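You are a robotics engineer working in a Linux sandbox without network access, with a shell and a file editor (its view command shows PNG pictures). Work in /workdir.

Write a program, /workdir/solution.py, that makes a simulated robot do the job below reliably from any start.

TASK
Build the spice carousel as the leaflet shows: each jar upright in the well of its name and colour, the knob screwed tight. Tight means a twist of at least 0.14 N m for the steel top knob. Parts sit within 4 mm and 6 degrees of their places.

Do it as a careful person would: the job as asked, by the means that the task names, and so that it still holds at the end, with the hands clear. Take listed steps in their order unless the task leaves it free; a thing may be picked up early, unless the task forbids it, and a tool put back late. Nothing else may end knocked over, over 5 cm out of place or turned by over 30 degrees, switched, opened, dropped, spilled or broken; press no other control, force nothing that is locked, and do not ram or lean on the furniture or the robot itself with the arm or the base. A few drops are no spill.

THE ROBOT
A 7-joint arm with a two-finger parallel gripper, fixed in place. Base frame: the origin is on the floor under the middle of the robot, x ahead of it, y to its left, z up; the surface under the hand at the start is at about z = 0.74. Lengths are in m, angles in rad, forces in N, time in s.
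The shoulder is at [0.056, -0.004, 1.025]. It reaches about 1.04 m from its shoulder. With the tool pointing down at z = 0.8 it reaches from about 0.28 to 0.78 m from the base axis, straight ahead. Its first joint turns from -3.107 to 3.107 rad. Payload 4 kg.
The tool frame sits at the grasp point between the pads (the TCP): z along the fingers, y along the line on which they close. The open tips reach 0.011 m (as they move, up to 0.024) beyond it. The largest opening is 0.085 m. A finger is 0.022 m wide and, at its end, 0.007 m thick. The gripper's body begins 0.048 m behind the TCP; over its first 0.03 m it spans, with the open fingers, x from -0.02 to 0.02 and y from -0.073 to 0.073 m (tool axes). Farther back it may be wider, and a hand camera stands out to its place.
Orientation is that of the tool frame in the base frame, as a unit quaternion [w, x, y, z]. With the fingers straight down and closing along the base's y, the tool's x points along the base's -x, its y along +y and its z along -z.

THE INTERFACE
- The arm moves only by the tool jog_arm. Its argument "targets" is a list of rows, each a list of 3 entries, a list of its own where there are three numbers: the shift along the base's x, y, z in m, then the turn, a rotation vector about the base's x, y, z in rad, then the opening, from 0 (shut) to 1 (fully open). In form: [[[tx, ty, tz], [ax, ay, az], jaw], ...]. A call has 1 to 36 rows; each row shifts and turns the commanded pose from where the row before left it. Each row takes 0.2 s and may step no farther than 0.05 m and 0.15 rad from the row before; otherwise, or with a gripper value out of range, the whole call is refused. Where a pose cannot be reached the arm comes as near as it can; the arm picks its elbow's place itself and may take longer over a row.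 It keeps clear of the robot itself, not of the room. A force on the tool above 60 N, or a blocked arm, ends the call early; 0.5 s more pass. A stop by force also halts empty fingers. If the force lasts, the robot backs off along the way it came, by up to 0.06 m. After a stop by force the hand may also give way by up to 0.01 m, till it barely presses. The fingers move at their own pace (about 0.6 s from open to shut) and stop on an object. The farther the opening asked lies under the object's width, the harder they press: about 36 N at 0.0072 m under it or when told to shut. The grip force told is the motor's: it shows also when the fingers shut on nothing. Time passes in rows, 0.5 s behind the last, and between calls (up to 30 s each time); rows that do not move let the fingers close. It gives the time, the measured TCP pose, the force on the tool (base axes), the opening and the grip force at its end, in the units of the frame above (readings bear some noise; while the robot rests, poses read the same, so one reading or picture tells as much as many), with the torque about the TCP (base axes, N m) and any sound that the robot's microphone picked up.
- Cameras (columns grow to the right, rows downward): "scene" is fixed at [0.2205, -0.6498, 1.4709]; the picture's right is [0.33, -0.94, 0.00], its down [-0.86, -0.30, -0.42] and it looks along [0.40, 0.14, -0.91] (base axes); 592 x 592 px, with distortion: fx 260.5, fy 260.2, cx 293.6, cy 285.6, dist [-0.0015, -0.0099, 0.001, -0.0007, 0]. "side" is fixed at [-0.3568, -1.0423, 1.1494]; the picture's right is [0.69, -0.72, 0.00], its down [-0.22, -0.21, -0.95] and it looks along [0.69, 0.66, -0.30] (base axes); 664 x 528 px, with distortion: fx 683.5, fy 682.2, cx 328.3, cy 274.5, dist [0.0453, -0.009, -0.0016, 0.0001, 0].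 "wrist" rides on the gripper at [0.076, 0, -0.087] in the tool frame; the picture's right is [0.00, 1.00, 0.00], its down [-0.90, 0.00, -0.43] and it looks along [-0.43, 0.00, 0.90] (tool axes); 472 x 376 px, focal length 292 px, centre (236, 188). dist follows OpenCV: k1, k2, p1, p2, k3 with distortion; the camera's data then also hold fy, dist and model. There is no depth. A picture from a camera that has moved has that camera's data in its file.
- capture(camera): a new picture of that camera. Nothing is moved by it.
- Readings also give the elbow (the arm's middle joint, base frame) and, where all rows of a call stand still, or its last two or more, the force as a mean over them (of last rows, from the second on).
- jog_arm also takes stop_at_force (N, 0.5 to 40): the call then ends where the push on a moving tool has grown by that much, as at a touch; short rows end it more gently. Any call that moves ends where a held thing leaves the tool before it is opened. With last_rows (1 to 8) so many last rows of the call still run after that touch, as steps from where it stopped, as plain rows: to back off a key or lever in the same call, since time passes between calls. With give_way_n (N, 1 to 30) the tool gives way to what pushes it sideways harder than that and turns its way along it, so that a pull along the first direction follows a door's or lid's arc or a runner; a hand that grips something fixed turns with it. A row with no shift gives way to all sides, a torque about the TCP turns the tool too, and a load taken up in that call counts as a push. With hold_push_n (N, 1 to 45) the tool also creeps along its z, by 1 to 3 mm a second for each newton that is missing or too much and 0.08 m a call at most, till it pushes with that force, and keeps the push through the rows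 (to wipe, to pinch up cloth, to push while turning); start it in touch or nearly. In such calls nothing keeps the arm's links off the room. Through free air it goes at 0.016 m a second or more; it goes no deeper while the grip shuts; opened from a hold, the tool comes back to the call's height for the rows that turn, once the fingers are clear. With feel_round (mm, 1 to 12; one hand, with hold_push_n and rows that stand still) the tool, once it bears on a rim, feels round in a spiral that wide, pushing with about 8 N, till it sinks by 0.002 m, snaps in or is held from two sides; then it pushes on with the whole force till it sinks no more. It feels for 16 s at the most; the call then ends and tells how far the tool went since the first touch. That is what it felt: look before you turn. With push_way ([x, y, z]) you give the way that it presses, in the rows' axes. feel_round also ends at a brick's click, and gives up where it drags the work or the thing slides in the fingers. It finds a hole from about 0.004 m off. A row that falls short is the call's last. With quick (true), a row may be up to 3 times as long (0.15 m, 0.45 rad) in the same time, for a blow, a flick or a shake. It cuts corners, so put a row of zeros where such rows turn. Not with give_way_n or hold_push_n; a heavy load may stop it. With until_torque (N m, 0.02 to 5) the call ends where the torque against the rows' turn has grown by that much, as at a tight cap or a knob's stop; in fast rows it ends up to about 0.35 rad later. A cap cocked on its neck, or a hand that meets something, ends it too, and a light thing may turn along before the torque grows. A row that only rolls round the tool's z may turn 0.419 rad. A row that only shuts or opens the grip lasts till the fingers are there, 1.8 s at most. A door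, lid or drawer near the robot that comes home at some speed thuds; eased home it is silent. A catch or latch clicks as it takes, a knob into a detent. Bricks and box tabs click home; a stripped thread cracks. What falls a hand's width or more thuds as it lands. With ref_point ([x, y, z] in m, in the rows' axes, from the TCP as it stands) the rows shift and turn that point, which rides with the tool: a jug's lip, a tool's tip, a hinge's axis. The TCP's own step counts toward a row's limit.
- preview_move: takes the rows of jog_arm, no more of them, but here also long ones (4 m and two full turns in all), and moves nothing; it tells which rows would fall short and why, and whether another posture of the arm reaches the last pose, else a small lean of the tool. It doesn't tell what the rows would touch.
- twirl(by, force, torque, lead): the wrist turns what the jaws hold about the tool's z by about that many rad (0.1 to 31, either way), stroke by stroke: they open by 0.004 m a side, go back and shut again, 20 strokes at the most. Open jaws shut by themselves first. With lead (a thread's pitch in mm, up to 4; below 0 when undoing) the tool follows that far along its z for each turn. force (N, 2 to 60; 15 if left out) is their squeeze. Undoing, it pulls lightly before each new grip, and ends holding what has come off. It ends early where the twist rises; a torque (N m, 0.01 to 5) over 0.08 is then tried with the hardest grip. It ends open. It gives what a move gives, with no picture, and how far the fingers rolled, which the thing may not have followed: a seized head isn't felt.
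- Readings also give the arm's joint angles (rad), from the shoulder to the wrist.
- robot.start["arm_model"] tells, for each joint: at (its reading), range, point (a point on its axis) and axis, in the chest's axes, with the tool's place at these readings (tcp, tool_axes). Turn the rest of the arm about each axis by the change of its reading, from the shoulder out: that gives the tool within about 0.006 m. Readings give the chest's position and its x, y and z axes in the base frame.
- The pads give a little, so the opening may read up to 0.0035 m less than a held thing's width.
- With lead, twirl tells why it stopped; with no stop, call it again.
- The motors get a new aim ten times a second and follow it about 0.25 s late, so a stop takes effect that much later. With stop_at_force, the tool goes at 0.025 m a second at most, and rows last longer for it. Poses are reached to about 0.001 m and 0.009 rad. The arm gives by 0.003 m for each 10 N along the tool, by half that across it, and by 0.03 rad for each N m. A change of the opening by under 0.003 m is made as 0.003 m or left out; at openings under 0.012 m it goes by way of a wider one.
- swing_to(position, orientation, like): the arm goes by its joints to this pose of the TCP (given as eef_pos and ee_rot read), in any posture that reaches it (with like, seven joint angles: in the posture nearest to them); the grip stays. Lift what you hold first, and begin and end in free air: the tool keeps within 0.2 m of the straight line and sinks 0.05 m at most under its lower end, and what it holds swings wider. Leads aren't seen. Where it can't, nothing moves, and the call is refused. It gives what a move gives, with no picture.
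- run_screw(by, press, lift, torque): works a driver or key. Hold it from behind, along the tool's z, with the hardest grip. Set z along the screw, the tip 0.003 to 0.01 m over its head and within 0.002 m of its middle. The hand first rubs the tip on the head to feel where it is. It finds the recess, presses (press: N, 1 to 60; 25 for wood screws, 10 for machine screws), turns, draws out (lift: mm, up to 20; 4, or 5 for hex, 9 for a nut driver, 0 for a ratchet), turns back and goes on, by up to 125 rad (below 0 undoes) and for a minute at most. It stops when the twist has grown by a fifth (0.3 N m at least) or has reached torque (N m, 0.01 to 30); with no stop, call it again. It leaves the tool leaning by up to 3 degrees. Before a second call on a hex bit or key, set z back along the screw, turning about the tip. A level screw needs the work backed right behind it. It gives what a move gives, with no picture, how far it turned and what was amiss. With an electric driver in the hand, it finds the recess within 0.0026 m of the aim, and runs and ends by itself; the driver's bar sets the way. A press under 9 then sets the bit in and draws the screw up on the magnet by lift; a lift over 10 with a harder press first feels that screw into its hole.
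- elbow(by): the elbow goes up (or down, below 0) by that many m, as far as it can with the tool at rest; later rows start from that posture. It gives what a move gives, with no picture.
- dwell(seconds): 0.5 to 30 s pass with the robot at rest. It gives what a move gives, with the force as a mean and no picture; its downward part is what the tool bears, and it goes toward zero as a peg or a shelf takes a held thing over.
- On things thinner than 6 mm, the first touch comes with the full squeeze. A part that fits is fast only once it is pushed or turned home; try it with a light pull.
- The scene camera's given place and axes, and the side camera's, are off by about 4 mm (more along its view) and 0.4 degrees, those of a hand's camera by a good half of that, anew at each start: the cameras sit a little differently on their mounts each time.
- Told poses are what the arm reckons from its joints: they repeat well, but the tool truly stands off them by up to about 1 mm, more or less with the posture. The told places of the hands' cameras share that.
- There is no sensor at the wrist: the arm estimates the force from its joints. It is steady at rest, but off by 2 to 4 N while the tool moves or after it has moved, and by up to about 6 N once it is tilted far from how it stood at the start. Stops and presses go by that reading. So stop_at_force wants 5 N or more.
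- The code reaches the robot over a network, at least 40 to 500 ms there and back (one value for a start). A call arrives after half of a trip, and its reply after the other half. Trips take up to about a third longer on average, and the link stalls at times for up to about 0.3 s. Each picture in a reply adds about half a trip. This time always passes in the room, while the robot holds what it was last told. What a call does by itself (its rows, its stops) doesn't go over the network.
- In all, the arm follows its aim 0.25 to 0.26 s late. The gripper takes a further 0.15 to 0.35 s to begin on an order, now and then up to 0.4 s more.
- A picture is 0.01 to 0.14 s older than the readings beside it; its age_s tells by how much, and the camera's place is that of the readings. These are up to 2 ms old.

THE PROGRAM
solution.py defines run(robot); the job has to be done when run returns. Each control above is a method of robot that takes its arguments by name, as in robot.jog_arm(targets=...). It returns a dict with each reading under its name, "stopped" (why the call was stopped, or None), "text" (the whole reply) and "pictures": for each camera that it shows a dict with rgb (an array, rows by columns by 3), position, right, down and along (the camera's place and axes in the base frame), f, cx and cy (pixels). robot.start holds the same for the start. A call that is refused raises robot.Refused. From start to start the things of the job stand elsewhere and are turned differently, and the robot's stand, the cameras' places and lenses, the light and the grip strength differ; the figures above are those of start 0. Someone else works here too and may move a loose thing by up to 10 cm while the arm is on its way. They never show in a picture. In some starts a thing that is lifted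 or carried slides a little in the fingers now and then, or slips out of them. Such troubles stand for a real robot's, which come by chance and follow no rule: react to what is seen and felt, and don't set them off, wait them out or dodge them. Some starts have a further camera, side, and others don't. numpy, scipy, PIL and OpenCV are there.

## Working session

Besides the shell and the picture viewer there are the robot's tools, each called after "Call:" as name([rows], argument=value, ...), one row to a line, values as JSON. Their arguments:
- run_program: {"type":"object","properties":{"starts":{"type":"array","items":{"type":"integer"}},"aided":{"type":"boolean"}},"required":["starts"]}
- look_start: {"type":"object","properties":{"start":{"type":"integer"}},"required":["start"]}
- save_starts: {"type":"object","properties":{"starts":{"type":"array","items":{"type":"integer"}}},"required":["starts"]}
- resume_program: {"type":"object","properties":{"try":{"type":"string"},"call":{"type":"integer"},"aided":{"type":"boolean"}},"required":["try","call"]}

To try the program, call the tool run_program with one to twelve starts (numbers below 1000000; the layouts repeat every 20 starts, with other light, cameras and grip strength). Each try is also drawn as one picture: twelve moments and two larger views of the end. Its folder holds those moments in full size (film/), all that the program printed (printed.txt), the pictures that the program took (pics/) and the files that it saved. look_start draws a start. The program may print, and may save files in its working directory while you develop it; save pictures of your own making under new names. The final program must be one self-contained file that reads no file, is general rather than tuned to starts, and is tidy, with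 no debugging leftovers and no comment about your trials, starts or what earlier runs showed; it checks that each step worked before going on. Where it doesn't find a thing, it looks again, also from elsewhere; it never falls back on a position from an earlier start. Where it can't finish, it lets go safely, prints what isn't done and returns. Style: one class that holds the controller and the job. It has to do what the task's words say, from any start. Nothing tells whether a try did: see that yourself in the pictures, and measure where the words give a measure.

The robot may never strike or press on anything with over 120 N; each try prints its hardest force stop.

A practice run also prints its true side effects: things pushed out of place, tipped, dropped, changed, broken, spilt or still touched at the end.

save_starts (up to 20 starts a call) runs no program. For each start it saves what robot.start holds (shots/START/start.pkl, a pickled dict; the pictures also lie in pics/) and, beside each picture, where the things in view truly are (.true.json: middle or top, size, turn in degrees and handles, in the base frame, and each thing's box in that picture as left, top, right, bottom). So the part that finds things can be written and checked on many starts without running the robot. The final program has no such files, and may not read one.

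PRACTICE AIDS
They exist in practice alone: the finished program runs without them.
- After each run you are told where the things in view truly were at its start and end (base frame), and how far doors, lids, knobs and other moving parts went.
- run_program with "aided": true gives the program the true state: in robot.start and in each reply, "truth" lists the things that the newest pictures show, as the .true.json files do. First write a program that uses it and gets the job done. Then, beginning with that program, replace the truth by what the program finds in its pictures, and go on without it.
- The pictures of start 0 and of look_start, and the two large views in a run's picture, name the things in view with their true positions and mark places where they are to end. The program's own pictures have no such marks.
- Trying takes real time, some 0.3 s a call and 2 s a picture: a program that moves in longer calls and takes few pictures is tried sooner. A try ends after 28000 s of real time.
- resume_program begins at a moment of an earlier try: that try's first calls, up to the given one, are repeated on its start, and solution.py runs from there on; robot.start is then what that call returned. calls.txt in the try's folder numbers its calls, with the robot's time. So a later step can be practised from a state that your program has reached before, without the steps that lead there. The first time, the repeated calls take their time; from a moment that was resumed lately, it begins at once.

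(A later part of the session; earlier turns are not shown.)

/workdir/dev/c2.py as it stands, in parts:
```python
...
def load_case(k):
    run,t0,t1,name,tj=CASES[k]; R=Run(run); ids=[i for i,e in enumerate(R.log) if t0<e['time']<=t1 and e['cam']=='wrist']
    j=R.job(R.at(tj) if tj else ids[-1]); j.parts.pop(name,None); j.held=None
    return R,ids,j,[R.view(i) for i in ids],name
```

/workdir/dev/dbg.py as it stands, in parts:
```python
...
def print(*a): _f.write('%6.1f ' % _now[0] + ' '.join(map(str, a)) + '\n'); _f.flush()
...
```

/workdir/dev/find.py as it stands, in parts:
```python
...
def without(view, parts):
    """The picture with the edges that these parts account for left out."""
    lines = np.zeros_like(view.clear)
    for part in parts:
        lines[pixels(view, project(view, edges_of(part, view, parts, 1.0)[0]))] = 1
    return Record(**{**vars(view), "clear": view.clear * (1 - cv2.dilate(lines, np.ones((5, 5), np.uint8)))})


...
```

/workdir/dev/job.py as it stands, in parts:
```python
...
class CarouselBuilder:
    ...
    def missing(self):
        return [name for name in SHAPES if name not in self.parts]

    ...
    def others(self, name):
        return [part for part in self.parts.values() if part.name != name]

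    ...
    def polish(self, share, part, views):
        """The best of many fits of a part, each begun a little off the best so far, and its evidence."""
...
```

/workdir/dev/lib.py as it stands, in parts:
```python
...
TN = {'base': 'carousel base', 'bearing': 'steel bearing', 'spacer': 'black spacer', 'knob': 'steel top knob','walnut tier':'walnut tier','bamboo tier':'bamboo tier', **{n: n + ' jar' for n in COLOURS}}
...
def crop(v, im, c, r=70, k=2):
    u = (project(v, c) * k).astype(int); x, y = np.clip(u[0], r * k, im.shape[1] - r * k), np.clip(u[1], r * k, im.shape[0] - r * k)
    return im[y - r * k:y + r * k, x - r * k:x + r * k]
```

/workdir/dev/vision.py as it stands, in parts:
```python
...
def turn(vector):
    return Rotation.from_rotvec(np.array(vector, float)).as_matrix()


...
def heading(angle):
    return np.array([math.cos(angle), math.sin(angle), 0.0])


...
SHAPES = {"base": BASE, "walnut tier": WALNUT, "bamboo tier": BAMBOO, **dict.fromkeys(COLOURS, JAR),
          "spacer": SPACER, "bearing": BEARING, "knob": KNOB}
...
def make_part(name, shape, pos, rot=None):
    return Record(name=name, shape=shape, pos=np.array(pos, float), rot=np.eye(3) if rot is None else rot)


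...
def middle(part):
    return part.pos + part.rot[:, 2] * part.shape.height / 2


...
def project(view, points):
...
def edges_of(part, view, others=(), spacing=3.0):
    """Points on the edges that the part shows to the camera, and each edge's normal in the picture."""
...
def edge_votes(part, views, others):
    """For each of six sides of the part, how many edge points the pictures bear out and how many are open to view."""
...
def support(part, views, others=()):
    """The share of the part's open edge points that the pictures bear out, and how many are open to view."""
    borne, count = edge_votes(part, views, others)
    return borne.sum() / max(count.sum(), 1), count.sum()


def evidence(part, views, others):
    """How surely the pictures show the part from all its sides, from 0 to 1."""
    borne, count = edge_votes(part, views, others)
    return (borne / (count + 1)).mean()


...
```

```bash
cd /workdir; sed -n 330,720p dev/job.py
```

```text
            if part.name in SPICES:
                part.wells = name_wells(part, SPICES[part.name], views, self.board, everything)
            self.parts[part.name] = part

    def fitted(self, part, view, reaches):
        """A resting part as one picture has it, its support there and how many of its edge points are open to view."""
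        trial, others = copy_of(part), self.others(part.name)
        refine([view], sliding(trial, 5 * MM), others, reaches=reaches)
        return trial, *support(trial, [view], others)

    def refit(self, part, view):
        """Fits a resting part's place to one picture, and tells whether the part is there."""
        fits = [self.fitted(part, view, reaches) for reaches in ((2.5, 1.5, 1.5), (7, 5, 3, 2, 1.5))]
        best, share, _ = max(fits, key=lambda fit: fit[1])
        part.pos, part.rot = best.pos, best.rot
        return share > STILL_THERE

    def is_gone(self, part, view):
        """Whether the picture has the part's place in plain view and doesn't show the part there."""
        _, share, count = self.fitted(part, view, (2.5, 1.5))
        return count > 30 and share < IN_PLACE

    def inspect(self):
        """A picture, once it is seen from it how the held part sits and that nothing else has been moved."""
        view = self.look()
        if self.held:
            self.refit_held(view)
        for name, part in self.parts.items():
            loose = name not in self.built and not (self.held and part is self.held.part)
            if (loose or name == self.top_plate()) and self.alarms.count(name) < 2 and self.is_gone(part, view):
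                self.alarms.append(name)
                raise RuntimeError(f"the {name} has been moved")
        return view

    # ------------------------------------------------------------ the carousel

    def waiting(self):
        """The parts of the leaflet's first step that isn't complete."""
        remains = ([name for name in step if name not in self.built] for step in STEPS)
        return next(filter(None, remains), [])

    def top_plate(self):
        return [name for name in self.built if name == "base" or name in SPICES][-1]

    def borne_by(self, tier):
        return [self.parts[name] for name in (tier, *SPICES[tier]) if name in self.built]

    def seat_of(self, name):
        """The part as it is to sit on the carousel."""
        for tier_name, spices in SPICES.items():
            if name in spices:
                tier = self.parts[tier_name]
                return make_part(name, JAR, tier.pos + tier.rot @ tier.wells[name], tier.rot)
        yaw = 0.0
        if name in SPICES:
            yaw = bearing_of(self.board.rot[:, 1]) - bearing_of(self.parts[name].wells[SPICES[name][0]])
        return make_part(name, SHAPES[name], self.parts["base"].pos + SEATS[name] * UP, turn(yaw * UP))

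    def is_seated(self, part):
        in_place = np.linalg.norm(middle(part) - middle(self.seat_of(part.name))) < 4 * MM and lean_of(part) < 0.1
        return in_place and (self.tight or part.name != "knob")

    def fit_carousel(self, views, least=IN_PLACE):
        """Fits the carousel's place and the turn of its tiers, and tells whether it is where it stood."""
        stack = [self.parts[name] for name in self.built]
        for part in stack[1:]:
            seat = self.seat_of(part.name)
            part.pos, part.rot = seat.pos, turn(bearing_of(part.rot[:, 0]) * UP) if part.shape.wells else seat.rot
        ways, plate = [freedom(stack, EAST), freedom(stack, NORTH)], self.parts[self.top_plate()]
        if plate.shape.wells:
            group = self.borne_by(plate.name)
            ways += [freedom(group, spin=UP, spread=0.1)] + [freedom(group, spin=e, spread=0.01) for e in (EAST, NORTH)]
        refine(views, ways, self.parts.values(), reaches=(7, 5, 3, 2, 1.5))
        return support(plate, views, self.parts.values())[0] > least

    # ------------------------------------------------------------ planning

    def hand_room(self, heights, pos, rot, gap):
        return headroom(heights, self.board, hand_points(gap) @ rot.T + pos)

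    def holds(self, part, grip, tilt, reliefs, awkward):
        """The facings from which the hand can come to the part and leave it, each with a cost."""
        gap, height, costs = grip.width + PLAY, self.travel_height(), {}
        for step in range(36):
            pose = grasp_pose(part, grip, step * math.pi / 18, tilt)
            back = backed_off(*pose)
            poses = pose, back, raised(*back, height)
            if pose[1][2, 2] < -0.3 and all(in_range(*one) if awkward else reachable(*one, 0.12) for one in poses):
                hands = (*pose, gap), (*back, gap), (*back, FULL_OPENING)
                rooms = [min(self.hand_room(heights, *hand) for hand in hands) for heights in reliefs]
                if rooms[0] > -1.5 * MM:
                    costs[step] = sum(room < 0 for room in rooms) + strain(*pose)
        return costs

    def plan(self, part, goal, grip, awkward=False):
        """The best way to take the part to the goal with this grip: facing, tilt and how far it is spun on the way.

        An awkward plan may leave the arm's plain postures; the arm is then asked whether it can follow.
        """
        reliefs = [obstacles(self.board, self.others(part.name), margin * MM) for margin in (2, 5, 9)]
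        to_be_twirled, options = part.name == "knob" and goal.pos[2] > self.board.pos[2] + 0.1, []
        for tilt in (0,) if to_be_twirled else grip.tilts:
            takes = self.holds(part, grip, tilt, reliefs, awkward)
            leaves = self.holds(goal, grip, tilt, reliefs, awkward) if takes else {}
            twist = turn_between(part.rot, goal.rot)[2]
            pairs = sorted((takes[a] + leaves[b] + abs(tilt) + 0.1 * abs(wrap(twist + (b - a) * math.pi / 18)), a, b)
                           for a in takes for b in leaves if a == b or not part.shape.wells)
            options += [(cost + rank * awkward, a, b, tilt) for a in takes
                        for rank, (cost, _, b) in enumerate(pair for pair in pairs if pair[1] == a)]
        way, height = self.way(part, goal), self.travel_height()
        for _, a, b, tilt in sorted(options)[:60]:
            start, end = grasp_pose(part, grip, a * math.pi / 18, tilt), grasp_pose(goal, grip, b * math.pi / 18, tilt)
            path = self.carry_path(part, grip.width, start, end, way, reliefs[2])
            if awkward:
                approach = thinned(crossing((self.pos, self.rot), raised(*backed_off(*start), height)), 14)
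                feasible = self.can_follow([*approach, backed_off(*start), start, *thinned(path, 16), end,
                                            backed_off(*end), raised(*backed_off(*end), height)])
            else:
                feasible = all(reachable(*pose, 0.05) for pose in path)
            if feasible:
                return Record(grip=grip, facing=a * math.pi / 18, tilt=tilt, spin=turn((b - a) * math.pi / 18 * UP))
        return None

    def way(self, part, goal):
        heights = [obstacles(self.board, self.others(part.name), part.shape.radius + room * MM) for room in (10, 45)]
        return route(self.board, 0.9 * heights[0] + 0.1 * heights[1], middle(part), middle(goal))

    def carry_path(self, part, width, start, end, way, heights):
        """Tool poses that take a part along the way: low over the bare board, and up well before anything high."""
        centre, load = (middle(part) - start[0]) @ start[1], (points_of(part) - start[0]) @ start[1]
        rots = blend(start, end, np.clip(np.linspace(0, 1.3, len(way)), 0, 1))
        places = np.array([spot - rot @ centre * [1, 1, 0] for spot, rot in zip(way, rots)])
        for_load, for_hand = (np.array([-headroom(heights, self.board, body @ rot.T + pos)
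                                        for pos, rot in zip(places, rots)])
                              for body in (load, hand_points(width)))
        for_load[[0, -1]] = np.maximum(for_load[[0, -1]], [start[0][2], end[0][2]])
        needs = np.maximum(for_load, for_hand)
        poses, height = [], needs[0]
        for index in range(len(way) - 1):
            ahead = 20 if for_load[index:index + 3].max() > height + 3 * MM else 3
            if needs[index:index + ahead].max() > height + 3 * MM:
                height = needs[index:index + ahead].max()
            height = min(height, needs[index:].max())
            poses += [(places[k] + (height + CARRY_GAP) * UP, rots[k]) for k in (index, index + 1)
                      if k > index or not poses or abs(poses[-1][0][2] - height - CARRY_GAP) > 2 * MM]
        return poses

    def free_spots(self, part):
        """Places on the board, roomy and near ones first, from which the part can be taken to its seat."""
        snug, roomy = (relief(self.board, self.others(part.name), part.shape.radius + room * MM) for room in (35, 70))
        level, seat = self.board.pos[2] + MM, self.seat_of(part.name)
        spots = [spot for spot in self.tiles(part.shape.radius + 15 * MM) if snug[cells(self.board, spot)] < level]
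        spots.sort(key=lambda spot: flat_distance(spot, middle(part)) + 0.2 * (roomy[cells(self.board, spot)] > level))
        spots = (spot for spot in spots if self.plan(placed(part, spot, UP), seat, part.shape.grip))
        return list(itertools.islice(spots, 5))

    def ways_out(self, part):
        """Moves that take a part to a free spot: upright if that can be done, or else lying."""
        spots, lying = self.free_spots(part), lean_of(part) > 0.9 and is_slim(part.shape)
        either_way_up = (part, flipped(part)) if lying and part.shape is SPACER else (part,)
        for awkward, spot, loose in itertools.product((False, True), spots, either_way_up):
            yield loose, placed(loose, spot, UP), part.shape.grip, awkward
        if lying:
            axes = -heading(bearing_of(middle(part) - SHOULDER)), heading(bearing_of(part.rot[:, 2]))
            for awkward, grip, axis, spot in itertools.product((False, True), lying_grips(part.shape), axes, spots):
                yield part, placed(part, spot, axis), grip, awkward

    # ------------------------------------------------------------ handling

    def pick(self, part, plan):
        """Goes to the part, checks twice on the way that it is still there, and grips it."""
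        width, hold = plan.grip.width, (plan.grip, plan.facing, plan.tilt)
        self.opening = FULL_OPENING
        self.travel(*raised(*backed_off(*grasp_pose(part, *hold)), self.travel_height()))
        for _ in range(2):
            if not self.refit(part, self.inspect()):
                raise RuntimeError(f"the {part.name} isn't where it was")
            pos, rot = grasp_pose(part, *hold)
            self.follow([backed_off(pos, rot)])
        self.set_opening(width + PLAY)
        self.follow([(pos - 8 * MM * rot[:, 2], rot)], GUARDED_PACE, guarded=True)
        if not self.stopped:
            self.follow([(pos, rot)], TOUCH_PACE, guarded=True)
        if np.linalg.norm(self.pos - pos) > 5 * MM:
            raise RuntimeError(f"the fingers met something on their way to the {part.name}")
        self.set_opening(width - PLAY)
        if not -4.5 * MM < self.gap - width < 2.5 * MM:
            self.set_opening(width + PLAY)
            raise RuntimeError(f"the fingers didn't close on the {part.name}")
        offset = (part.pos - self.pos) @ self.rot * [1, 0, 1] + (part.pos - pos) @ rot * [0, 1, 0]
        self.held = Record(part=part, width=width, offset=offset, axes=self.rot.T @ part.rot,
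                           origin=(self.pos, self.rot))

    def refit_held(self, view):
        """Sees whether the part has slid or swung in the fingers, and goes by where it is now."""
        part, (x, y, z) = self.held.part, self.rot.T
        tall, trials = part.shape.height > 20 * MM, []
        for drop in np.arange(8) * 3 * MM:
            for swing in (0, -0.08, 0.08, -0.16, 0.16) if tall else (0,):
                trial = copy_of(part)
                trial.shape = LIDDED_JAR if part.shape is JAR else part.shape
                turn_about([trial], self.pos + 12 * MM * z, turn(swing * y))
                trial.pos = trial.pos - drop * (UP - y * y[2])
                refine([view], [freedom([trial], x, spread=MM), freedom([trial], z, spread=MM),
                                freedom([trial], spin=y, spread=0.03 if tall else 0.002)], reaches=(4, 3, 2, 1.5))
                shift = np.linalg.norm(points_of(trial) - points_of(part), axis=1).max()
                trials.append((support(trial, [view])[0] - min(0.15, 30 * shift), shift, trial))
        merit, shift, best = max(trials, key=lambda item: item[0])
        if shift > 2.5 * MM and merit > IN_PLACE:
            part.pos, part.rot = best.pos, best.rot
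            self.held.offset, self.held.axes = (part.pos - self.pos) @ self.rot, self.rot.T @ part.rot

    def tool_for(self, goal, spin):
        """The tool pose that puts the held part at the goal."""
        rot = goal.rot @ spin @ self.held.axes.T
        return goal.pos - rot @ self.held.offset, rot

    def carry(self, goal, spin):
        """Lifts the held part and brings it over the goal, with a look after lifting and one from the way's top."""
        part = self.held.part
        self.follow([(self.pos + CARRY_GAP * UP, self.rot)], 10 * MM)
        for to_the_top in (True, False):
            self.inspect()
            lowered = make_part(part.name, part.shape, part.pos - CARRY_GAP * UP, part.rot)
            path = self.carry_path(lowered, self.held.width, (self.pos - CARRY_GAP * UP, self.rot),
                                   self.tool_for(goal, spin), self.way(part, goal),
                                   obstacles(self.board, self.others(part.name), 9 * MM))
            top = np.argmax([pos[2] for pos, _ in path])
            self.follow(path[:top + 1] if to_the_top else path, CARRY_PACE)

    def lower(self, pos, rot, entry=0.0):
        """Sinks onto the pose till the held part bears, most gently where it enters its seat; tells how far short."""
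        self.follow([raised(pos, rot, self.pos[2])], GUARDED_PACE)
        for _ in range(2):
            heights = [self.pos[2] - pos[2]]
            while heights[-1] > -9 * MM:
                gently = heights[-1] < 10 * MM or entry - 18 * MM < heights[-1] < entry + 10 * MM
                heights.append(heights[-1] - (TOUCH_PACE if gently else GUARDED_PACE))
            self.follow([(pos + height * UP, rot) for height in heights[1:]], guarded=True)
            short = self.pos[2] - pos[2]
            if not self.stopped and short < heights[-1] + 1.2 * MM:
                raise RuntimeError(f"the {self.held.part.name} found nothing to rest on")
            if short < 1.5 * MM:
                break
        return short

    def release(self):
        """Opens the fingers and takes the hand back and up."""
        opening = self.held.width + PLAY if self.held else self.opening
        self.held = None
        self.set_opening(opening)
        back = backed_off(self.pos, self.rot)
        self.follow([back], 10 * MM)
        self.opening = FULL_OPENING
        self.follow([raised(*back, self.travel_height())])

    def seat(self, name, spin):
        """Lowers the held part into its well or down the post, trying round the aim if it catches."""
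        hover = self.pos[2]
        for nudge in [np.zeros(3)] * 2 + [2 * MM * heading(k * math.pi / 2) for k in range(4)]:
            view = self.inspect()
            in_view = support(self.parts[self.top_plate()], [view], self.parts.values())[1] > 100
            if in_view and name not in SPICES and not self.fit_carousel([view]):
                raise RuntimeError("the carousel isn't where it stood")
            seat = self.seat_of(name)
            seat.pos = seat.pos + nudge + THREAD_LENGTH * UP * (name == "knob")
            entry = WELL_DEPTH if name in COLOURS else self.parts["base"].pos[2] + BASE.height - seat.pos[2]
            if self.lower(*self.tool_for(seat, spin), entry) < (2.5 if name == "knob" else 3.5) * MM:
                return
            self.follow([raised(self.pos, self.rot, hover)], 10 * MM)
        raise RuntimeError(f"the {name} won't go home")

    def tighten(self):
        """Screws the knob down till it resists with the full twist."""
        self.held = None
        for _ in range(6):
            self.note(self.robot.twirl(by=31, force=20, torque=KNOB_TORQUE, lead=THREAD_PITCH_MM))
            self.opening, self.tight = self.gap, "torque asked" in self.stopped
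            if self.tight:
                return
        raise RuntimeError("the knob doesn't come tight")

    def set_aside(self, name):
        """Takes a part to a free spot, and tells whether the hand could get at it."""
        self.straighten_arm()
        for part, goal, grip, awkward in self.ways_out(self.parts[name]):
            plan = self.plan(part, goal, grip, awkward)
            if plan:
                self.parts[name], self.built = part, [other for other in self.built if other != name]
                self.pick(part, plan)
                self.carry(goal, plan.spin)
                self.inspect()
                self.lower(*self.tool_for(goal, plan.spin))
                self.release()
                return True
        return False

    def make_room(self, name, place):
        """Sets aside the nearest loose part or free jar that hems a part in, and tells whether there was one."""
        movable = [part for part in self.others(name)
                   if part.name not in self.built or part.name in SPICES.get(self.top_plate(), ())]
        for part in sorted(movable, key=lambda part: np.linalg.norm(middle(part) - place)):
            if flat_distance(middle(part), place) < part.shape.radius + 0.07:
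                self.hemmed_in = name
                if self.set_aside(part.name):
                    return True
        return False

    def rescue(self, name):
        """Gets a part that can't go to its place from where it is onto a free spot, or else makes room round it."""
        if self.set_aside(name):
            self.hemmed_in = None
        elif not self.make_room(name, middle(self.parts[name])):
            raise RuntimeError(f"the hand can't get at the {name}")

    def install(self, name):
        """Takes one part to its place and checks that it sits there; tells whether it could go there directly."""
        part, seat = self.parts[name], self.seat_of(name)
        plan = lean_of(part) < 0.5 and self.plan(part, seat, part.shape.grip)
        if not plan:
            return False
        on_its_thread = name == "knob" and np.linalg.norm(part.pos - seat.pos) < THREAD_LENGTH
        self.pick(part, plan)
        if not on_its_thread:
            self.carry(seat, plan.spin)
            self.seat(name, plan.spin)
        if name == "knob":
            self.tighten()
        self.release()
        view = self.look()
        self.built.append(name)
        if not (self.fit_carousel([view]) and self.refit(part, view) and self.is_seated(part)):
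            self.built.pop()
            raise RuntimeError(f"the {name} isn't seen in its place")
        return True

    def work(self):
        """Installs part after part, the nearest of a step first, till all are on or one has to be rescued."""
        name, post = self.hemmed_in, self.parts["base"].pos
        while self.waiting() and not self.hemmed_in:
            name = min(self.waiting(), key=lambda name: flat_distance(self.parts[name].pos, post))
            if not self.install(name):
                break
        if self.waiting():
            self.rescue(name)

    def let_go(self):
        """Puts a held part back where it was taken, and takes the hand clear."""
        try:
            if self.held:
                pos, rot = self.held.origin
                height = self.travel_height() + self.pos[2] - points_of(self.held.part)[:, 2].min() - 25 * MM
                self.follow([raised(self.pos, self.rot, height)], CARRY_PACE)
                self.travel(*raised(pos, rot, height))
                self.lower(pos, rot)
        except (RuntimeError, self.robot.Refused) as trouble:
            print("Setback:", trouble)
        try:
            self.release()
        except (RuntimeError, self.robot.Refused) as trouble:
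            print("Setback:", trouble)

    def build(self):
        """Works through the steps; after a setback it lets go, looks afresh and goes on."""
        record, fruitless = 0, 0
        while fruitless < 12:
            try:
                self.survey()
                if not self.waiting():
                    print("The carousel is built and the knob is tight.")
                    return
                self.work()
            except (RuntimeError, self.robot.Refused) as trouble:
                print("Setback:", trouble)
                self.let_go()
            fruitless = 0 if len(self.built) > record else fruitless + 1
            record = max(record, len(self.built))
        print("Not done:", ", ".join(name for step in STEPS for name in step if name not in self.built))


def run(robot):
    CarouselBuilder(robot).build()
```

```bash
cd /workdir; for f in lib.py c2.py c6.py c7.py a9.py inj.py dbg.py; do echo "=== $f"; cat dev/$f; done
```

```text
=== lib.py
import sys,time,pickle,json; sys.path.insert(0,'/workdir/dev')
exec(compile(''.join(open(f'/workdir/dev/{n}.py').read() for n in ('vision','find','plan','job')),'/workdir/solution.py','exec'))
from data import load; from geo import loadcam; from sheet import sheet
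np.set_printoptions(suppress=True,precision=4,linewidth=180)
_t=open('/workdir/dev/tv.py').read(); exec(_t[_t.index('def q2R'):_t.index('def calibrated')])
TN = {'base': 'carousel base', 'bearing': 'steel bearing', 'spacer': 'black spacer', 'knob': 'steel top knob','walnut tier':'walnut tier','bamboo tier':'bamboo tier', **{n: n + ' jar' for n in COLOURS}}
def start_of(s): return pickle.load(open(f'/workdir/shots/{s}/start.pkl','rb'))
def truth_job(s):
    """a job whose world is the true one of the layout"""
    st=start_of(s); j=CarouselBuilder(Record(start=st,Refused=KeyboardInterrupt)); T={}
    for c in ('scene','side','wrist'):
        for t in json.load(open(f'/workdir/shots/{s}/pics/000_{c}.true.json'))['things']: T[t['name']]=t
    for n,tn in TN.items():
        t=T[tn]; p=j.parts[n]=make_part(n,SHAPES[n],[*t['centre'][:2],0.752],turn(UP*np.radians(t['yaw']-90)))
        if n in SPICES: p.wells=dict(zip(SPICES[n],p.shape.wells))
    R=turn(UP*np.radians(T['carousel base']['yaw']+180)); j.board=make_part('board',BOARD,j.parts['base'].pos+R@[0,0.04,0],R)
    return j
import glob, os
class Run:
    """a logged run: entries, their views and the job's state at each"""
    def __init__(s, d):
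        s.d = d if os.path.isdir(d) else '/workdir/runs/' + d
        s.log = pickle.load(open(s.d + '/log.pkl', 'rb'))
        files = sorted((f for f in glob.glob(s.d + '/pics/*.png') if not os.path.basename(f).startswith('000')), key=lambda f: int(os.path.basename(f).split('_')[0]))
        files = files[len(files) - len(s.log):]
        for e, f in zip(s.log, files): e['file'] = f; assert e['cam'] in f, (f, e['cam'])
    def show(s, a=0, b=None):
        for i, e in list(enumerate(s.log))[a:b]: print(i, round(e['time']), e['cam'], '/'.join(e['where'][:-1]), e['held'] or '', len(e['built']))
    def at(s, t): return min(range(len(s.log)), key=lambda i: abs(s.log[i]['time'] - t))
    def view(s, i, mount=None):
        e = s.log[i]; v = make_view(loadcam(e['file']), e['hand'] if e['cam'] == 'wrist' else None)
        aim(v, (e['mount'] if mount is None else mount) * (e['cam'] == 'wrist'))
        if v.hand: hide_fingers(v)
        return v
    def job(s, i):
        e = s.log[i]; j = CarouselBuilder(Record(start=start_of(0), Refused=KeyboardInterrupt))
        j.pos, j.rot, j.gap = e['hand']; j.joints = e['joints']; j.mount = e['mount'].copy(); j.built = list(e['built'])
        if e['board']: j.board = make_part('board', BOARD, *e['board'])
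        for n, (p, r, w) in e['parts'].items():
            j.parts[n] = make_part(n, SHAPES[n], p, r.copy())
            if w: j.parts[n].wells = w
        if e['held']:
            p = j.parts[e['held']]; j.held = Record(part=p, width=p.shape.grip.width, offset=(p.pos - j.pos) @ j.rot, axes=j.rot.T @ p.rot, origin=(j.pos, j.rot))
        return j
    def err(s, i, p):
        t = s.log[i]['truth'].get(TN[p.name]); return t and ((middle(p) - t['centre']) * 1000).round(1)
def crop(v, im, c, r=70, k=2):
    u = (project(v, c) * k).astype(int); x, y = np.clip(u[0], r * k, im.shape[1] - r * k), np.clip(u[1], r * k, im.shape[0] - r * k)
    return im[y - r * k:y + r * k, x - r * k:x + r * k]
=== c2.py
from lib import *
CASES={'65':('011_start65',890,948.5,'knob',865),'64':('011_start64',457,517,'spacer',None),'70':('011_start70',440,505,'spacer',None),
 '62b':('013_start62',896,960.5,'knob',None),'64b':('013_start64',1246,1307.5,'knob',None),'64c':('013_start64',1423.5,1443.5,'knob',1424),'63b':('013_start63',941,985,'salt',None),
 '67':('011_start67',925,990,'salt',None),'62c':('013_start62',712,735,'clove',None)}
def load_case(k):
    run,t0,t1,name,tj=CASES[k]; R=Run(run); ids=[i for i,e in enumerate(R.log) if t0<e['time']<=t1 and e['cam']=='wrist']
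    j=R.job(R.at(tj) if tj else ids[-1]); j.parts.pop(name,None); j.held=None
    return R,ids,j,[R.view(i) for i in ids],name
=== c6.py
from c2 import *
for k in sys.argv[1:]:
    R,ids,j,views,name=load_case(k); t=R.log[ids[-1]]['truth'][TN[name]]; c=np.array(t['centre'])+[0,0,0.001]; print('==',k,len(views),t['centre'],t['tilt'])
    nearby=[s for s in j.tiles(-TILE) if flat_distance(s,j.parts['base'].pos)<0.18]
    pol=CarouselBuilder.polish
    def p2(s,sh,p,v):
        r=pol(s,sh,p,v); print('   polish %.2f -> %.2f'%(sh,r[0]),((middle(r[1])-c)*1000).round(1),round(math.degrees(lean_of(r[1]))),s.is_possible(r[1])); return r
    j.polish=lambda *a: p2(j,*a)
    for args in (((0,),j.tiles(-TILE/2),True),((0,0.12,0.28,0.55,0.9,1.25,math.pi/2),nearby)):
        t0=time.time(); j.search(views,*args); p=j.parts.get(name); print(k,'%.0fs'%(time.time()-t0),p and (((middle(p)-c)*1000).round(1),p.rot[:,2].round(2),round(evidence(p,views,j.others(name)),2)),flush=True)
    if p: pickle.dump((p.pos,p.rot),open(f'dev/true{k}.pkl','wb'))
=== c7.py
from lib import *
CASES={'61':('salt',900),'62':('knob',1400),'63':('spacer',600),'64':('spacer',516),'65':('knob',866),'66':('spacer',600),'68':('spacer',560),'70':('spacer',600)}
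def sim(j):
    """runs the rescue logic with moves taken as done"""
    j.straighten_arm=lambda: None; j.can_follow=lambda poses: False
    def set_aside(name):
        t0=time.time()
        for part,goal,grip,awk in j.ways_out(j.parts[name]):
            plan=not awk and j.plan(part,goal,grip,awk)
            if plan:
                j.parts[name]=goal; j.built=[o for o in j.built if o!=name]
                print('    aside',name,'ends' if grip.roll else 'side','tilt',plan.tilt,'moved %.0f'%(1000*flat_distance(middle(goal),middle(part))),'%.0fs'%(time.time()-t0)); return True
        print('    cannot',name,'%.0fs'%(time.time()-t0)); return False
    j.set_aside=set_aside
    def install(name):
        part,seat=j.parts[name],j.seat_of(name)
        if not (lean_of(part)<0.5 and j.plan(part,seat,part.shape.grip)): return False
        seat.wells=getattr(part,'wells',None); j.parts[name]=seat; j.built.append(name); print('    install',name)
        if name==j.target: raise StopIteration
        return True
    j.install=install
    try:
        for n in range(12): j.work()
    except StopIteration: return True
    except RuntimeError as e: print('   ',e)
    return False
if __name__=='__main__':
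  for k in sys.argv[1:]:
    name,t=CASES[k]; R=Run('011_start'+k); i=R.at(t)
    if os.path.exists(f'dev/true{k}.pkl'):
        j=R.job(i); j.parts[name]=make_part(name,SHAPES[name],*pickle.load(open(f'dev/true{k}.pkl','rb')))
    else: j=R.job(len(R.log)-1)
    j.held=None; j.target=name; p=j.parts[name]; print(k,name,(middle(p)-j.parts['base'].pos).round(3),round(lean_of(p),2),len(j.built))
    print('  ->',sim(j),flush=True)
=== a9.py
from lib import *
def first(R):
    """replays the first survey of a run"""
    j=R.job(0); j.parts={}; j.board=None; j.mount[:]=0
    idx=[i for i,e in enumerate(R.log[:14]) if 'tour' in e['where'] and len(e['built'])==1 and e['time']<R.log[1]['time']+80 and not e['mount'].any()]
    q=[[R.view(i) for i in idx[:6]],[R.view(i) for i in idx[6:]]]
    j.locate_board=lambda: find_board([R.view(0)],TABLE_TOP+BOARD_THICKNESS)[0]
    allv=q[0]+q[1]
    j.tour=lambda st: q.pop(0)
    t=time.time(); j.survey()
    print(R.d[-12:],len(idx),'%.0fs'%(time.time()-t),(j.mount*1000).round(1),'level %.4f'%j.board.pos[2],'dz',[round(1000*(p.pos[2]-j.board.pos[2]),1) for p in j.parts.values() if abs(p.pos[2]-j.board.pos[2])>1e-4],' '.join('%s %.2f %.1f'%(n[:4],evidence(p,allv,j.others(n)),np.abs(R.err(idx[-1],p)[:2]).max()) for n,p in j.parts.items()),flush=True)
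if __name__=='__main__':
    for rn in sys.argv[1:]: first(Run(rn))
=== inj.py


# ======== development only: the program lets go of parts in mid-carry to practise its recovery
import random as _rnd
_PLAN = {}
_follow = CarouselBuilder.follow
def _drop(s):
    print('  INJECT drop', s.held.part.name, 'at', s.held.part.pos.round(3), 'post', s.parts['base'].pos.round(3))
    w = s.held.width
    s.robot.jog_arm(targets=[[[0, 0, 0], [0, 0, 0], (w + 0.006) / FULL_OPENING]] * 3)
    s.note(s.robot.jog_arm(targets=[[[0, 0, 0], [0, 0, 0], s.opening / FULL_OPENING]] * 3))
def _f2(s, poses, pace=FREE_PACE, guarded=False):
    fr = _sys._getframe(1)
    if s.held and fr.f_code.co_name == 'carry' and 'to_the_top' in fr.f_locals and s.held.part.name in _PLAN and fr.f_back.f_back.f_code.co_name == 'install':
        leg, share = _PLAN[s.held.part.name]
        if leg == fr.f_locals['to_the_top']:
            del _PLAN[s.held.part.name]
            n = len(poses) if leg else max(1, round(share * len(poses)))
            part = list(poses[:n])
            if leg and n > 1: part[-1] = (part[-2][0] + share * (part[-1][0] - part[-2][0]), part[-1][1])
            _follow(s, part, pace); _drop(s); print('  INJECT still held'); poses = poses[n - 1:]
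    return _follow(s, poses, pace, guarded)
import sys as _sys
CarouselBuilder.follow = _f2
_run = run
def run(robot):
    r = _rnd.Random(int(np.asarray(robot.start['pictures']['wrist']['rgb']).sum()))
    pool = ['bearing', 'walnut tier', r.choice(SPICES['walnut tier']), 'spacer', 'bamboo tier', *r.sample(SPICES['bamboo tier'], 2), 'knob']
    for n in r.sample(pool, 4): _PLAN[n] = (False, round(r.uniform(0.1, 0.95), 2))
    print('INJECTIONS', _PLAN); _run(robot)
=== dbg.py


# ======== development logging (not part of the final program)
import pickle as _pk, time as _tm, traceback as _tb
_f = open('out.txt', 'w'); _LOG = []; _T = {}; _J = [None]; _now = [0.0]
def print(*a): _f.write('%6.1f ' % _now[0] + ' '.join(map(str, a)) + '\n'); _f.flush()
np.set_printoptions(suppress=True, precision=4, linewidth=200)
_TN = {'base': 'carousel base', 'bearing': 'steel bearing', 'spacer': 'black spacer', 'knob': 'steel top knob', **{n: n + ' jar' for n in COLOURS}}
def _err(p):
    t = _T.get(_TN.get(p.name, p.name))
    if not t: return ''
    return 'err%s tilt %s/%.0f' % (((middle(p) - t['centre']) * 1000).round(1), t['tilt'], math.degrees(lean_of(p))) + (' yaw %s' % t['yaw'] if p.shape.wells else '')
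class _R:
    def __init__(s, r): s._r = r; s.Refused = r.Refused; s.start = r.start; s.n = {}; s.calls = 0
    def __getattr__(s, k):
        def f(**kw):
            r = getattr(s._r, k)(**kw); j = _J[0]; s.calls += 1
            _now[0] = r.get('time', _now[0])
            if k == 'capture':
                cam = kw['camera']; s.n[cam] = s.n.get(cam, 0) + 1
                for t in r.get('truth', []):
                    o = _T.get(t['name'])
                    if o and np.linalg.norm(np.array(o['centre']) - t['centre']) > 0.004 and t['name'] != _TN.get(j._cur, j._cur): print('  TRUTH moved', t['name'], o['centre'], o['yaw'], '->', t['centre'], t['yaw'], t['tilt'])
                    _T[t['name']] = t
                _LOG.append(dict(cam=cam, k=s.n[cam], time=_now[0], where=[x.name for x in _tb.extract_stack()[-5:-1]], hand=(j.pos, j.rot, j.gap), joints=j.joints, elbow=getattr(j, 'elbow', None), mount=j.mount.copy(), call=s.calls, built=list(j.built), held=j.held and j.held.part.name,
                                 board=j.board and (j.board.pos, j.board.rot), parts={n: (p.pos, p.rot, getattr(p, 'wells', None)) for n, p in j.parts.items()}, truth=dict(_T)))
                _pk.dump(_LOG, open('log.pkl', 'wb'))
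            elif k == 'preview_move': print('    preview', r['text'][:150])
            elif k != 'jog_arm' or r.get('stopped') or r.get('heard'):
                print('   ', k, r.get('eef_pos'), 'F', r.get('wrist_force'), 'gap', r.get('finger_gap'), (r.get('stopped') or '')[:60], r.get('heard') or '', r.get('fingers rolled') or '')
            return r
        return f
def _wrap(name, show):
    g = getattr(CarouselBuilder, name)
    def f(s, *a, **k):
        t = _tm.process_time(); r = g(s, *a, **k); m = show(s, r, *a, **k)
        if m == getattr(s, '_said', None): m = None
        s._said = m or getattr(s, '_said', None)
        if m: print(' ', name, m, '(%.1fs)' % (_tm.process_time() - t))
        return r
    setattr(CarouselBuilder, name, f)
def _sup(s, p, v): return '%.2f/%d' % support(p, v, s.others(p.name)) if len(v) < 2 else '%.2f' % evidence(p, v, s.others(p.name))
_wrap('refit', lambda s, r, p, v, *a: f'{p.name} {r} {_sup(s, p, [v])} {_err(p)}')
_wrap('fit_carousel', lambda s, r, v, *a: f'{r} {_sup(s, s.parts[s.top_plate()], v)} {_err(s.parts[s.top_plate()])}')
_wrap('refit_held', lambda s, r, v: f'{_sup(s, s.held.part, [v])} off {(s.held.offset * 1000).round(1)} {_err(s.held.part)}')
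_wrap('lower', lambda s, r, *a: 'short %.1f' % (r * 1000))
_wrap('pick', lambda s, r, *a: f'gap {s.gap} q {s.joints.round(2)} nominal {posture(s.pos, s.rot).round(2)}')
_wrap('carry', lambda s, r, *a: f'q {s.joints.round(2)} nominal {posture(s.pos, s.rot).round(2)}')
_wrap('can_follow', lambda s, r, p: str(r))
_wrap('plan', lambda s, r, p, *a, **k: f'{p.name} {p.pos.round(3)} {"ends" if a[1].roll else ""} {a[2:]} ' + (str(r and (round(r.facing, 2), r.tilt, round(bearing_of(r.spin[:, 0]), 2)))))
_wrap('calibrate', lambda s, r, v: f'{(s.mount * 1000).round(1)} level {s.board.pos[2]:.4f}')
_wrap('confirm', lambda s, r, v: f'missing {s.missing()} built {len(s.built)} ' + ' '.join(n[:4] + _sup(s, p, v) for n, p in s.parts.items()))
_wrap('search', lambda s, r, v, leans, *a, **k: s._was != s.missing() and (setattr(s, '_was', s.missing()) or f'{len(leans)} missing {s.missing()}') or (s.missing() and f'{len(leans)} still {s.missing()}'))
_wrap('survey', lambda s, r: '; '.join(f'{n} {p.pos.round(3)} {_err(p)}' for n, p in s.parts.items() if lean_of(p) > 0.05 or (_T and np.linalg.norm(middle(p) - _T.get(_TN.get(n, n), dict(centre=middle(p)))['centre']) > 0.0022)) or 'ok')
_wrap('polish', lambda s, r, sh, p, v: f'{sh:.2f} -> {r[0]:.2f} {middle(r[1]).round(3)} lean {lean_of(r[1]):.2f}')
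_aside = CarouselBuilder.set_aside
def _set_aside(s, name):
    s._cur = name; print('SET ASIDE', name); r = _aside(s, name); print('  set aside:', r); return r
CarouselBuilder.set_aside = _set_aside
_inst = CarouselBuilder.install
def _install(s, name):
    s._cur = name; print('INSTALL', name); return _inst(s, name)
CarouselBuilder.install = _install; CarouselBuilder._cur = ''; CarouselBuilder._was = None
def run(robot):
    j = _J[0] = CarouselBuilder(_R(robot))
    print('wall', _tm.strftime('%H:%M:%S'))
    try: j.build(); print('wall', _tm.strftime('%H:%M:%S'), 'cpu %.0f' % _tm.process_time())
    except Exception: print(_tb.format_exc()); raise
```

```bash
cd /workdir; sed -i "s/'67':('011_start67',925,990/'67':('011_start67',885,945/" dev/c2.py; (timeout 560 python3 dev/c6.py 65 64 70 62b > /tmp/c6a.txt 2>&1 &); timeout 560 python3 dev/c6.py 64b 64c 63b 62c 67 > /tmp/c6b.txt 2>&1; sleep 5; grep -v polish /tmp/c6a.txt; grep -v polish /tmp/c6b.txt
```

```text
== 65 11 [0.416, -0.439, 0.878] 90
65 3s None
65 81s None
== 64 12 [0.427, -0.436, 0.796] 102
64 3s None
64 94s None
== 70 12 [0.396, -0.423, 0.794] 95
70 4s None
70 132s (array([ 0.9,  0. , -0.5]), array([ 0.94, -0.34,  0.08]), np.float64(0.56))
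== 62b 12 [0.288, -0.451, 0.776] 180
62b 5s None
62b 133s (array([ 1.2, -0.8, -0.5]), array([-0.01,  0.03, -1.  ]), np.float64(0.48))
== 64b 12 [0.42, -0.433, 0.886] 54
64b 3s None
64b 87s None
== 64c 7 [0.42, -0.432, 0.881] 70
64c 2s None
64c 123s (array([ 79.9, -34. ,  62.2]), array([-0.84,  0.5 ,  0.21]), np.float64(0.48))
== 63b 10 [0.443, -0.571, 0.772] 90
63b 3s None
63b 76s (array([0.2, 0.1, 0.1]), array([-0.04, -1.  ,  0.  ]), np.float64(0.77))
== 62c 7 [0.579, -0.347, 0.781] 180
62c 3s (array([1.7, 0.2, 0.9]), array([ 0., -0., -1.]), np.float64(0.69))
62c 0s (array([1.7, 0.2, 0.9]), array([ 0., -0., -1.]), np.float64(0.69))
== 67 12 [0.487, -0.471, 0.89] 110
67 4s None
67 166s (array([-0.2,  1.1,  0.6]), array([ 0.49,  0.8 , -0.34]), np.float64(0.76))
```

```bash
cd /workdir; cat /tmp/c6a.txt | head -90; sed -n 1,40p /tmp/c6b.txt; cat dev/keep012/job.py | sed -n '/def search/,/def adopt/p'
```

```text
== 65 11 [0.416, -0.439, 0.878] 90
65 3s None
   polish 0.26 -> 0.27 [ -0.3 -55.9  50.9] 80 False
   polish 0.32 -> 0.36 [-1.   2.8 -0.9] 94 True
   polish 0.32 -> 0.34 [2.  3.6 5.4] 103 True
65 81s None
== 64 12 [0.427, -0.436, 0.796] 102
64 3s None
   polish 0.27 -> 0.40 [ 3.5 -6.7 -1.2] 104 True
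   polish 0.34 -> 0.37 [-1.8 -6.9 14. ] 84 True
   polish 0.32 -> 0.39 [ 3.5 -6.6 -1.2] 77 True
64 94s None
== 70 12 [0.396, -0.423, 0.794] 95
70 4s None
   polish 0.49 -> 0.56 [ 1.  -0.1 -0.2] 85 True
   polish 0.48 -> 0.58 [ 1.3 -0.1 -0.5] 94 True
   polish 0.22 -> 0.24 [72.4 41.4 42.2] 97 False
   polish 0.45 -> 0.58 [ 0.9  0.  -0.5] 86 True
   polish 0.50 -> 0.55 [ 1.  -0.  -0.4] 84 True
   polish 0.52 -> 0.56 [ 1.3 -0.1 -0.5] 96 True
70 132s (array([ 0.9,  0. , -0.5]), array([ 0.94, -0.34,  0.08]), np.float64(0.56))
== 62b 12 [0.288, -0.451, 0.776] 180
62b 5s None
   polish 0.23 -> 0.25 [208.1 -41.4 151.4] 79 False
   polish 0.26 -> 0.26 [118.1 -51.9 150.7] 73 False
62b 133s (array([ 1.2, -0.8, -0.5]), array([-0.01,  0.03, -1.  ]), np.float64(0.48))
== 64b 12 [0.42, -0.433, 0.886] 54
64b 3s None
   polish 0.22 -> 0.23 [ -2.2 -43.2  37.9] 115 False
   polish 0.24 -> 0.30 [ -7.6 -50.9  37.4] 63 False
64b 87s None
== 64c 7 [0.42, -0.432, 0.881] 70
64c 2s None
   polish 0.35 -> 0.43 [ 74.7 -34.   61.6] 53 True
   polish 0.25 -> 0.37 [ 67.5 -26.8  65. ] 153 True
   polish 0.27 -> 0.50 [ 77.8 -32.5  69.2] 78 False
   polish 0.27 -> 0.37 [ 68.5 -27.5  61.8] 154 True
   polish 0.30 -> 0.48 [ 79.7 -33.8  62.7] 78 True
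   polish 0.26 -> 0.46 [ 61.9 -20.9  86. ] 152 False
   polish 0.33 -> 0.37 [71.5 42.3 45.9] 75 False
   polish 0.33 -> 0.49 [ 76.7 -31.3  71. ] 69 False
   polish 0.25 -> 0.45 [ 61.6 -20.6  87.4] 152 False
   polish 0.35 -> 0.44 [ 57.6 -17.7  79.1] 10 False
   polish 0.22 -> 0.46 [ 62.  -20.9  86.1] 152 False
   polish 0.42 -> 0.43 [ 75.1 -34.1  61.1] 54 True
   polish 0.27 -> 0.32 [ 73.8 -34.1  65.4] 120 True
   polish 0.32 -> 0.37 [71.5 42.3 45.9] 75 False
   polish 0.35 -> 0.38 [ -2.9 -13.3   5.9] 73 True
   polish 0.28 -> 0.38 [ -8.2 -19.   -3.3] 124 True
   polish 0.33 -> 0.36 [ -5.1 -14.5  11. ] 87 True
   polish 0.27 -> 0.37 [ -5.6 -20.9   1.8] 115 True
   polish 0.25 -> 0.29 [65.8 44.8 54.6] 54 False
   polish 0.25 -> 0.25 [64.4 42.3 48.7] 138 False
   polish 0.37 -> 0.50 [ 76.7 -31.1  71. ] 69 False
   polish 0.24 -> 0.29 [ 77.5 -38.   58.9] 97 True
   polish 0.25 -> 0.31 [64.8 48.  57.1] 57 True
   polish 0.38 -> 0.46 [ 80.5 -35.   59.3] 77 True
   polish 0.36 -> 0.50 [ 79.9 -34.   62.2] 78 True
   polish 0.24 -> 0.34 [ 76.  -33.   61.9] 123 True
   polish 0.28 -> 0.43 [ 80.8 -29.2  48.1] 49 False
   polish 0.22 -> 0.30 [ 72.5 -27.5  56.3] 150 False
   polish 0.33 -> 0.38 [ 71.4 -39.3  47.9] 51 False
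   polish 0.39 -> 0.50 [ 76.8 -31.2  70.7] 68 False
   polish 0.23 -> 0.28 [ 78.9 -39.1  54.4] 96 True
64c 123s (array([ 79.9, -34. ,  62.2]), array([-0.84,  0.5 ,  0.21]), np.float64(0.48))
== 63b 10 [0.443, -0.571, 0.772] 90
    def search(self, views, leans, spots, small=True):
        """Looks for the missing parts, resting round the spots at any of these leans."""
        for outlines in ((BASE, BARE_TIER), (JAR, SPACER, BEARING, KNOB) * small):
            found = []
            for outline in outlines:
                names = [name for name in self.missing() if (BARE_TIER if name in SPICES else SHAPES[name]) is outline]
                if names:
                    clues = [unexplained(view, self.parts.values()) for view in views]
                    heights = relief(self.board, self.parts.values(), -2 * MM)
                    guesses = [*resting_guesses(outline, leans, spots, self.board, heights)]
                    if "base" in self.parts:
                        up_the_post = np.arange(10, 160, 2)[:, None] * MM * UP
                        guesses.append((make_part("", outline, self.parts["base"].pos), up_the_post))
                    count = len(names) + (3 if outline.radius > 0.05 else 12) * (1 + (len(leans) > 1))
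                    for guess in candidates(guesses, views, clues, count):
                        found += self.readings_of(guess, names, views)
            self.adopt([part for share, part in sorted(found, key=lambda item: -item[0]) if share > FOUND], views)

    def readings_of(self, guess, names, views):
        """The missing parts that a candidate may be, each fitted and with its support."""
        share = self.settle(guess, views)
        if guess.shape is not BARE_TIER:
            return [(share, guess)]
        tiers = [make_part("", SHAPES[name], guess.pos, guess.rot) for name in names if share > IN_PLACE]
        for tier in tiers:
            spin_to_wells([tier], views, self.parts.values())
        return [(self.settle(tier, views), tier) for tier in tiers]

    def adopt(self, found, views):
```

```bash
cd /workdir; cat > dev/c11.py <<'EOF'
from c2 import *
# true pose by brute force around the told middle, and measures for it
for k in sys.argv[1:]:
    R,ids,j,views,name=load_case(k); t=R.log[ids[-1]]['truth'][TN[name]]; c=np.array(t['centre'])+[0,0,0.001]
    rest=[without(v,j.parts.values()) for v in views]; others=j.others(name); sh=SHAPES[name]; best=[]
    for a in np.arange(0,2*math.pi,0.2):
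        rot=turn(math.radians(t['tilt'])*heading(a)); p=make_part(name,sh,c-rot[:,2]*sh.height/2,rot)
        best.append((evidence(p,rest,others),a,p))
    best.sort(key=lambda x:-x[0]); s,p=j.polish(best[0][0],best[0][2],views)
    print(k,name,'missing',j.missing(),((middle(p)-c)*1000).round(1),p.rot[:,2].round(2),'full ev %.2f sup %.2f/%d'%(evidence(p,views,others),*support(p,views,others)),'masked ev %.2f sup %.2f/%d'%(evidence(p,rest,others),*support(p,rest,others)),edge_votes(p,rest,others)[1],flush=True)
    pickle.dump((p.pos,p.rot),open(f'dev/true{k}.pkl','wb'))
    ims=[]
    for v in views:
        im=cv2.resize(v.rgb.astype(np.uint8),None,fx=2,fy=2,interpolation=cv2.INTER_CUBIC)
        for u in project(v,edges_of(p,v,others)[0]): cv2.circle(im,tuple(((u+0.25)*2).astype(int)),1,(255,0,255),-1)
        uv=project(v,c)
        if 0<uv[0]<472 and 0<uv[1]<376: ims.append(crop(v,im,c,60))
    while len(ims)%4: ims.append(ims[0]*0)
    cv2.imwrite(f'v/true{k}.png',np.vstack([np.hstack(ims[i:i+4]) for i in range(0,len(ims),4)])[...,::-1])
EOF
(python3 dev/c11.py 65 64 70 62b > /tmp/a.txt 2>&1 &); python3 dev/c11.py 64b 64c 63b 67 > /tmp/b.txt 2>&1; sleep 10; cat /tmp/a.txt /tmp/b.txt
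```

```text
65 knob missing ['knob'] [-0.1 -0.5  0.1] [-1.    0.07 -0.01] full ev 0.58 sup 0.57/469 masked ev 0.56 sup 0.56/368 [ 22.  33.  84.  44. 106.  79.]
64 spacer missing ['spacer'] [-0.1 -0.9  0.6] [ 0.5  -0.83 -0.23] full ev 0.60 sup 0.66/342 masked ev 0.62 sup 0.68/212 [73. 33. 31. 32. 23. 20.]
70 spacer missing ['spacer'] [ 1.2 -0.9 -0. ] [-0.92  0.36 -0.13] full ev 0.56 sup 0.56/418 masked ev 0.56 sup 0.58/213 [11. 34. 36.  5. 57. 70.]
62b knob missing ['knob'] [ 1.2 -0.7 -0.9] [-0.01  0.02 -1.  ] full ev 0.50 sup 0.50/487 masked ev 0.50 sup 0.50/487 [77. 86. 90. 62. 78. 94.]
64b knob missing ['knob'] [ 0.4 -0.2  0.6] [ 0.49 -0.65  0.58] full ev 0.67 sup 0.68/700 masked ev 0.67 sup 0.69/478 [ 83.  59. 111.  98.  41.  86.]
64c knob missing ['knob'] [ 0.3 -0.1  1.1] [ 0.51 -0.79  0.33] full ev 0.71 sup 0.73/247 masked ev 0.69 sup 0.70/180 [29. 12. 42. 39. 12. 46.]
63b salt missing ['salt'] [ 0.2 -0.   0.2] [-0.05 -1.   -0.  ] full ev 0.79 sup 0.84/245 masked ev 0.67 sup 0.86/205 [19.  0. 61. 13. 57. 55.]
67 salt missing ['salt'] [-0.1  1.1  0.7] [ 0.49  0.81 -0.34] full ev 0.77 sup 0.78/559 masked ev 0.78 sup 0.79/392 [ 54.  32. 118.  47.  40. 101.]
```

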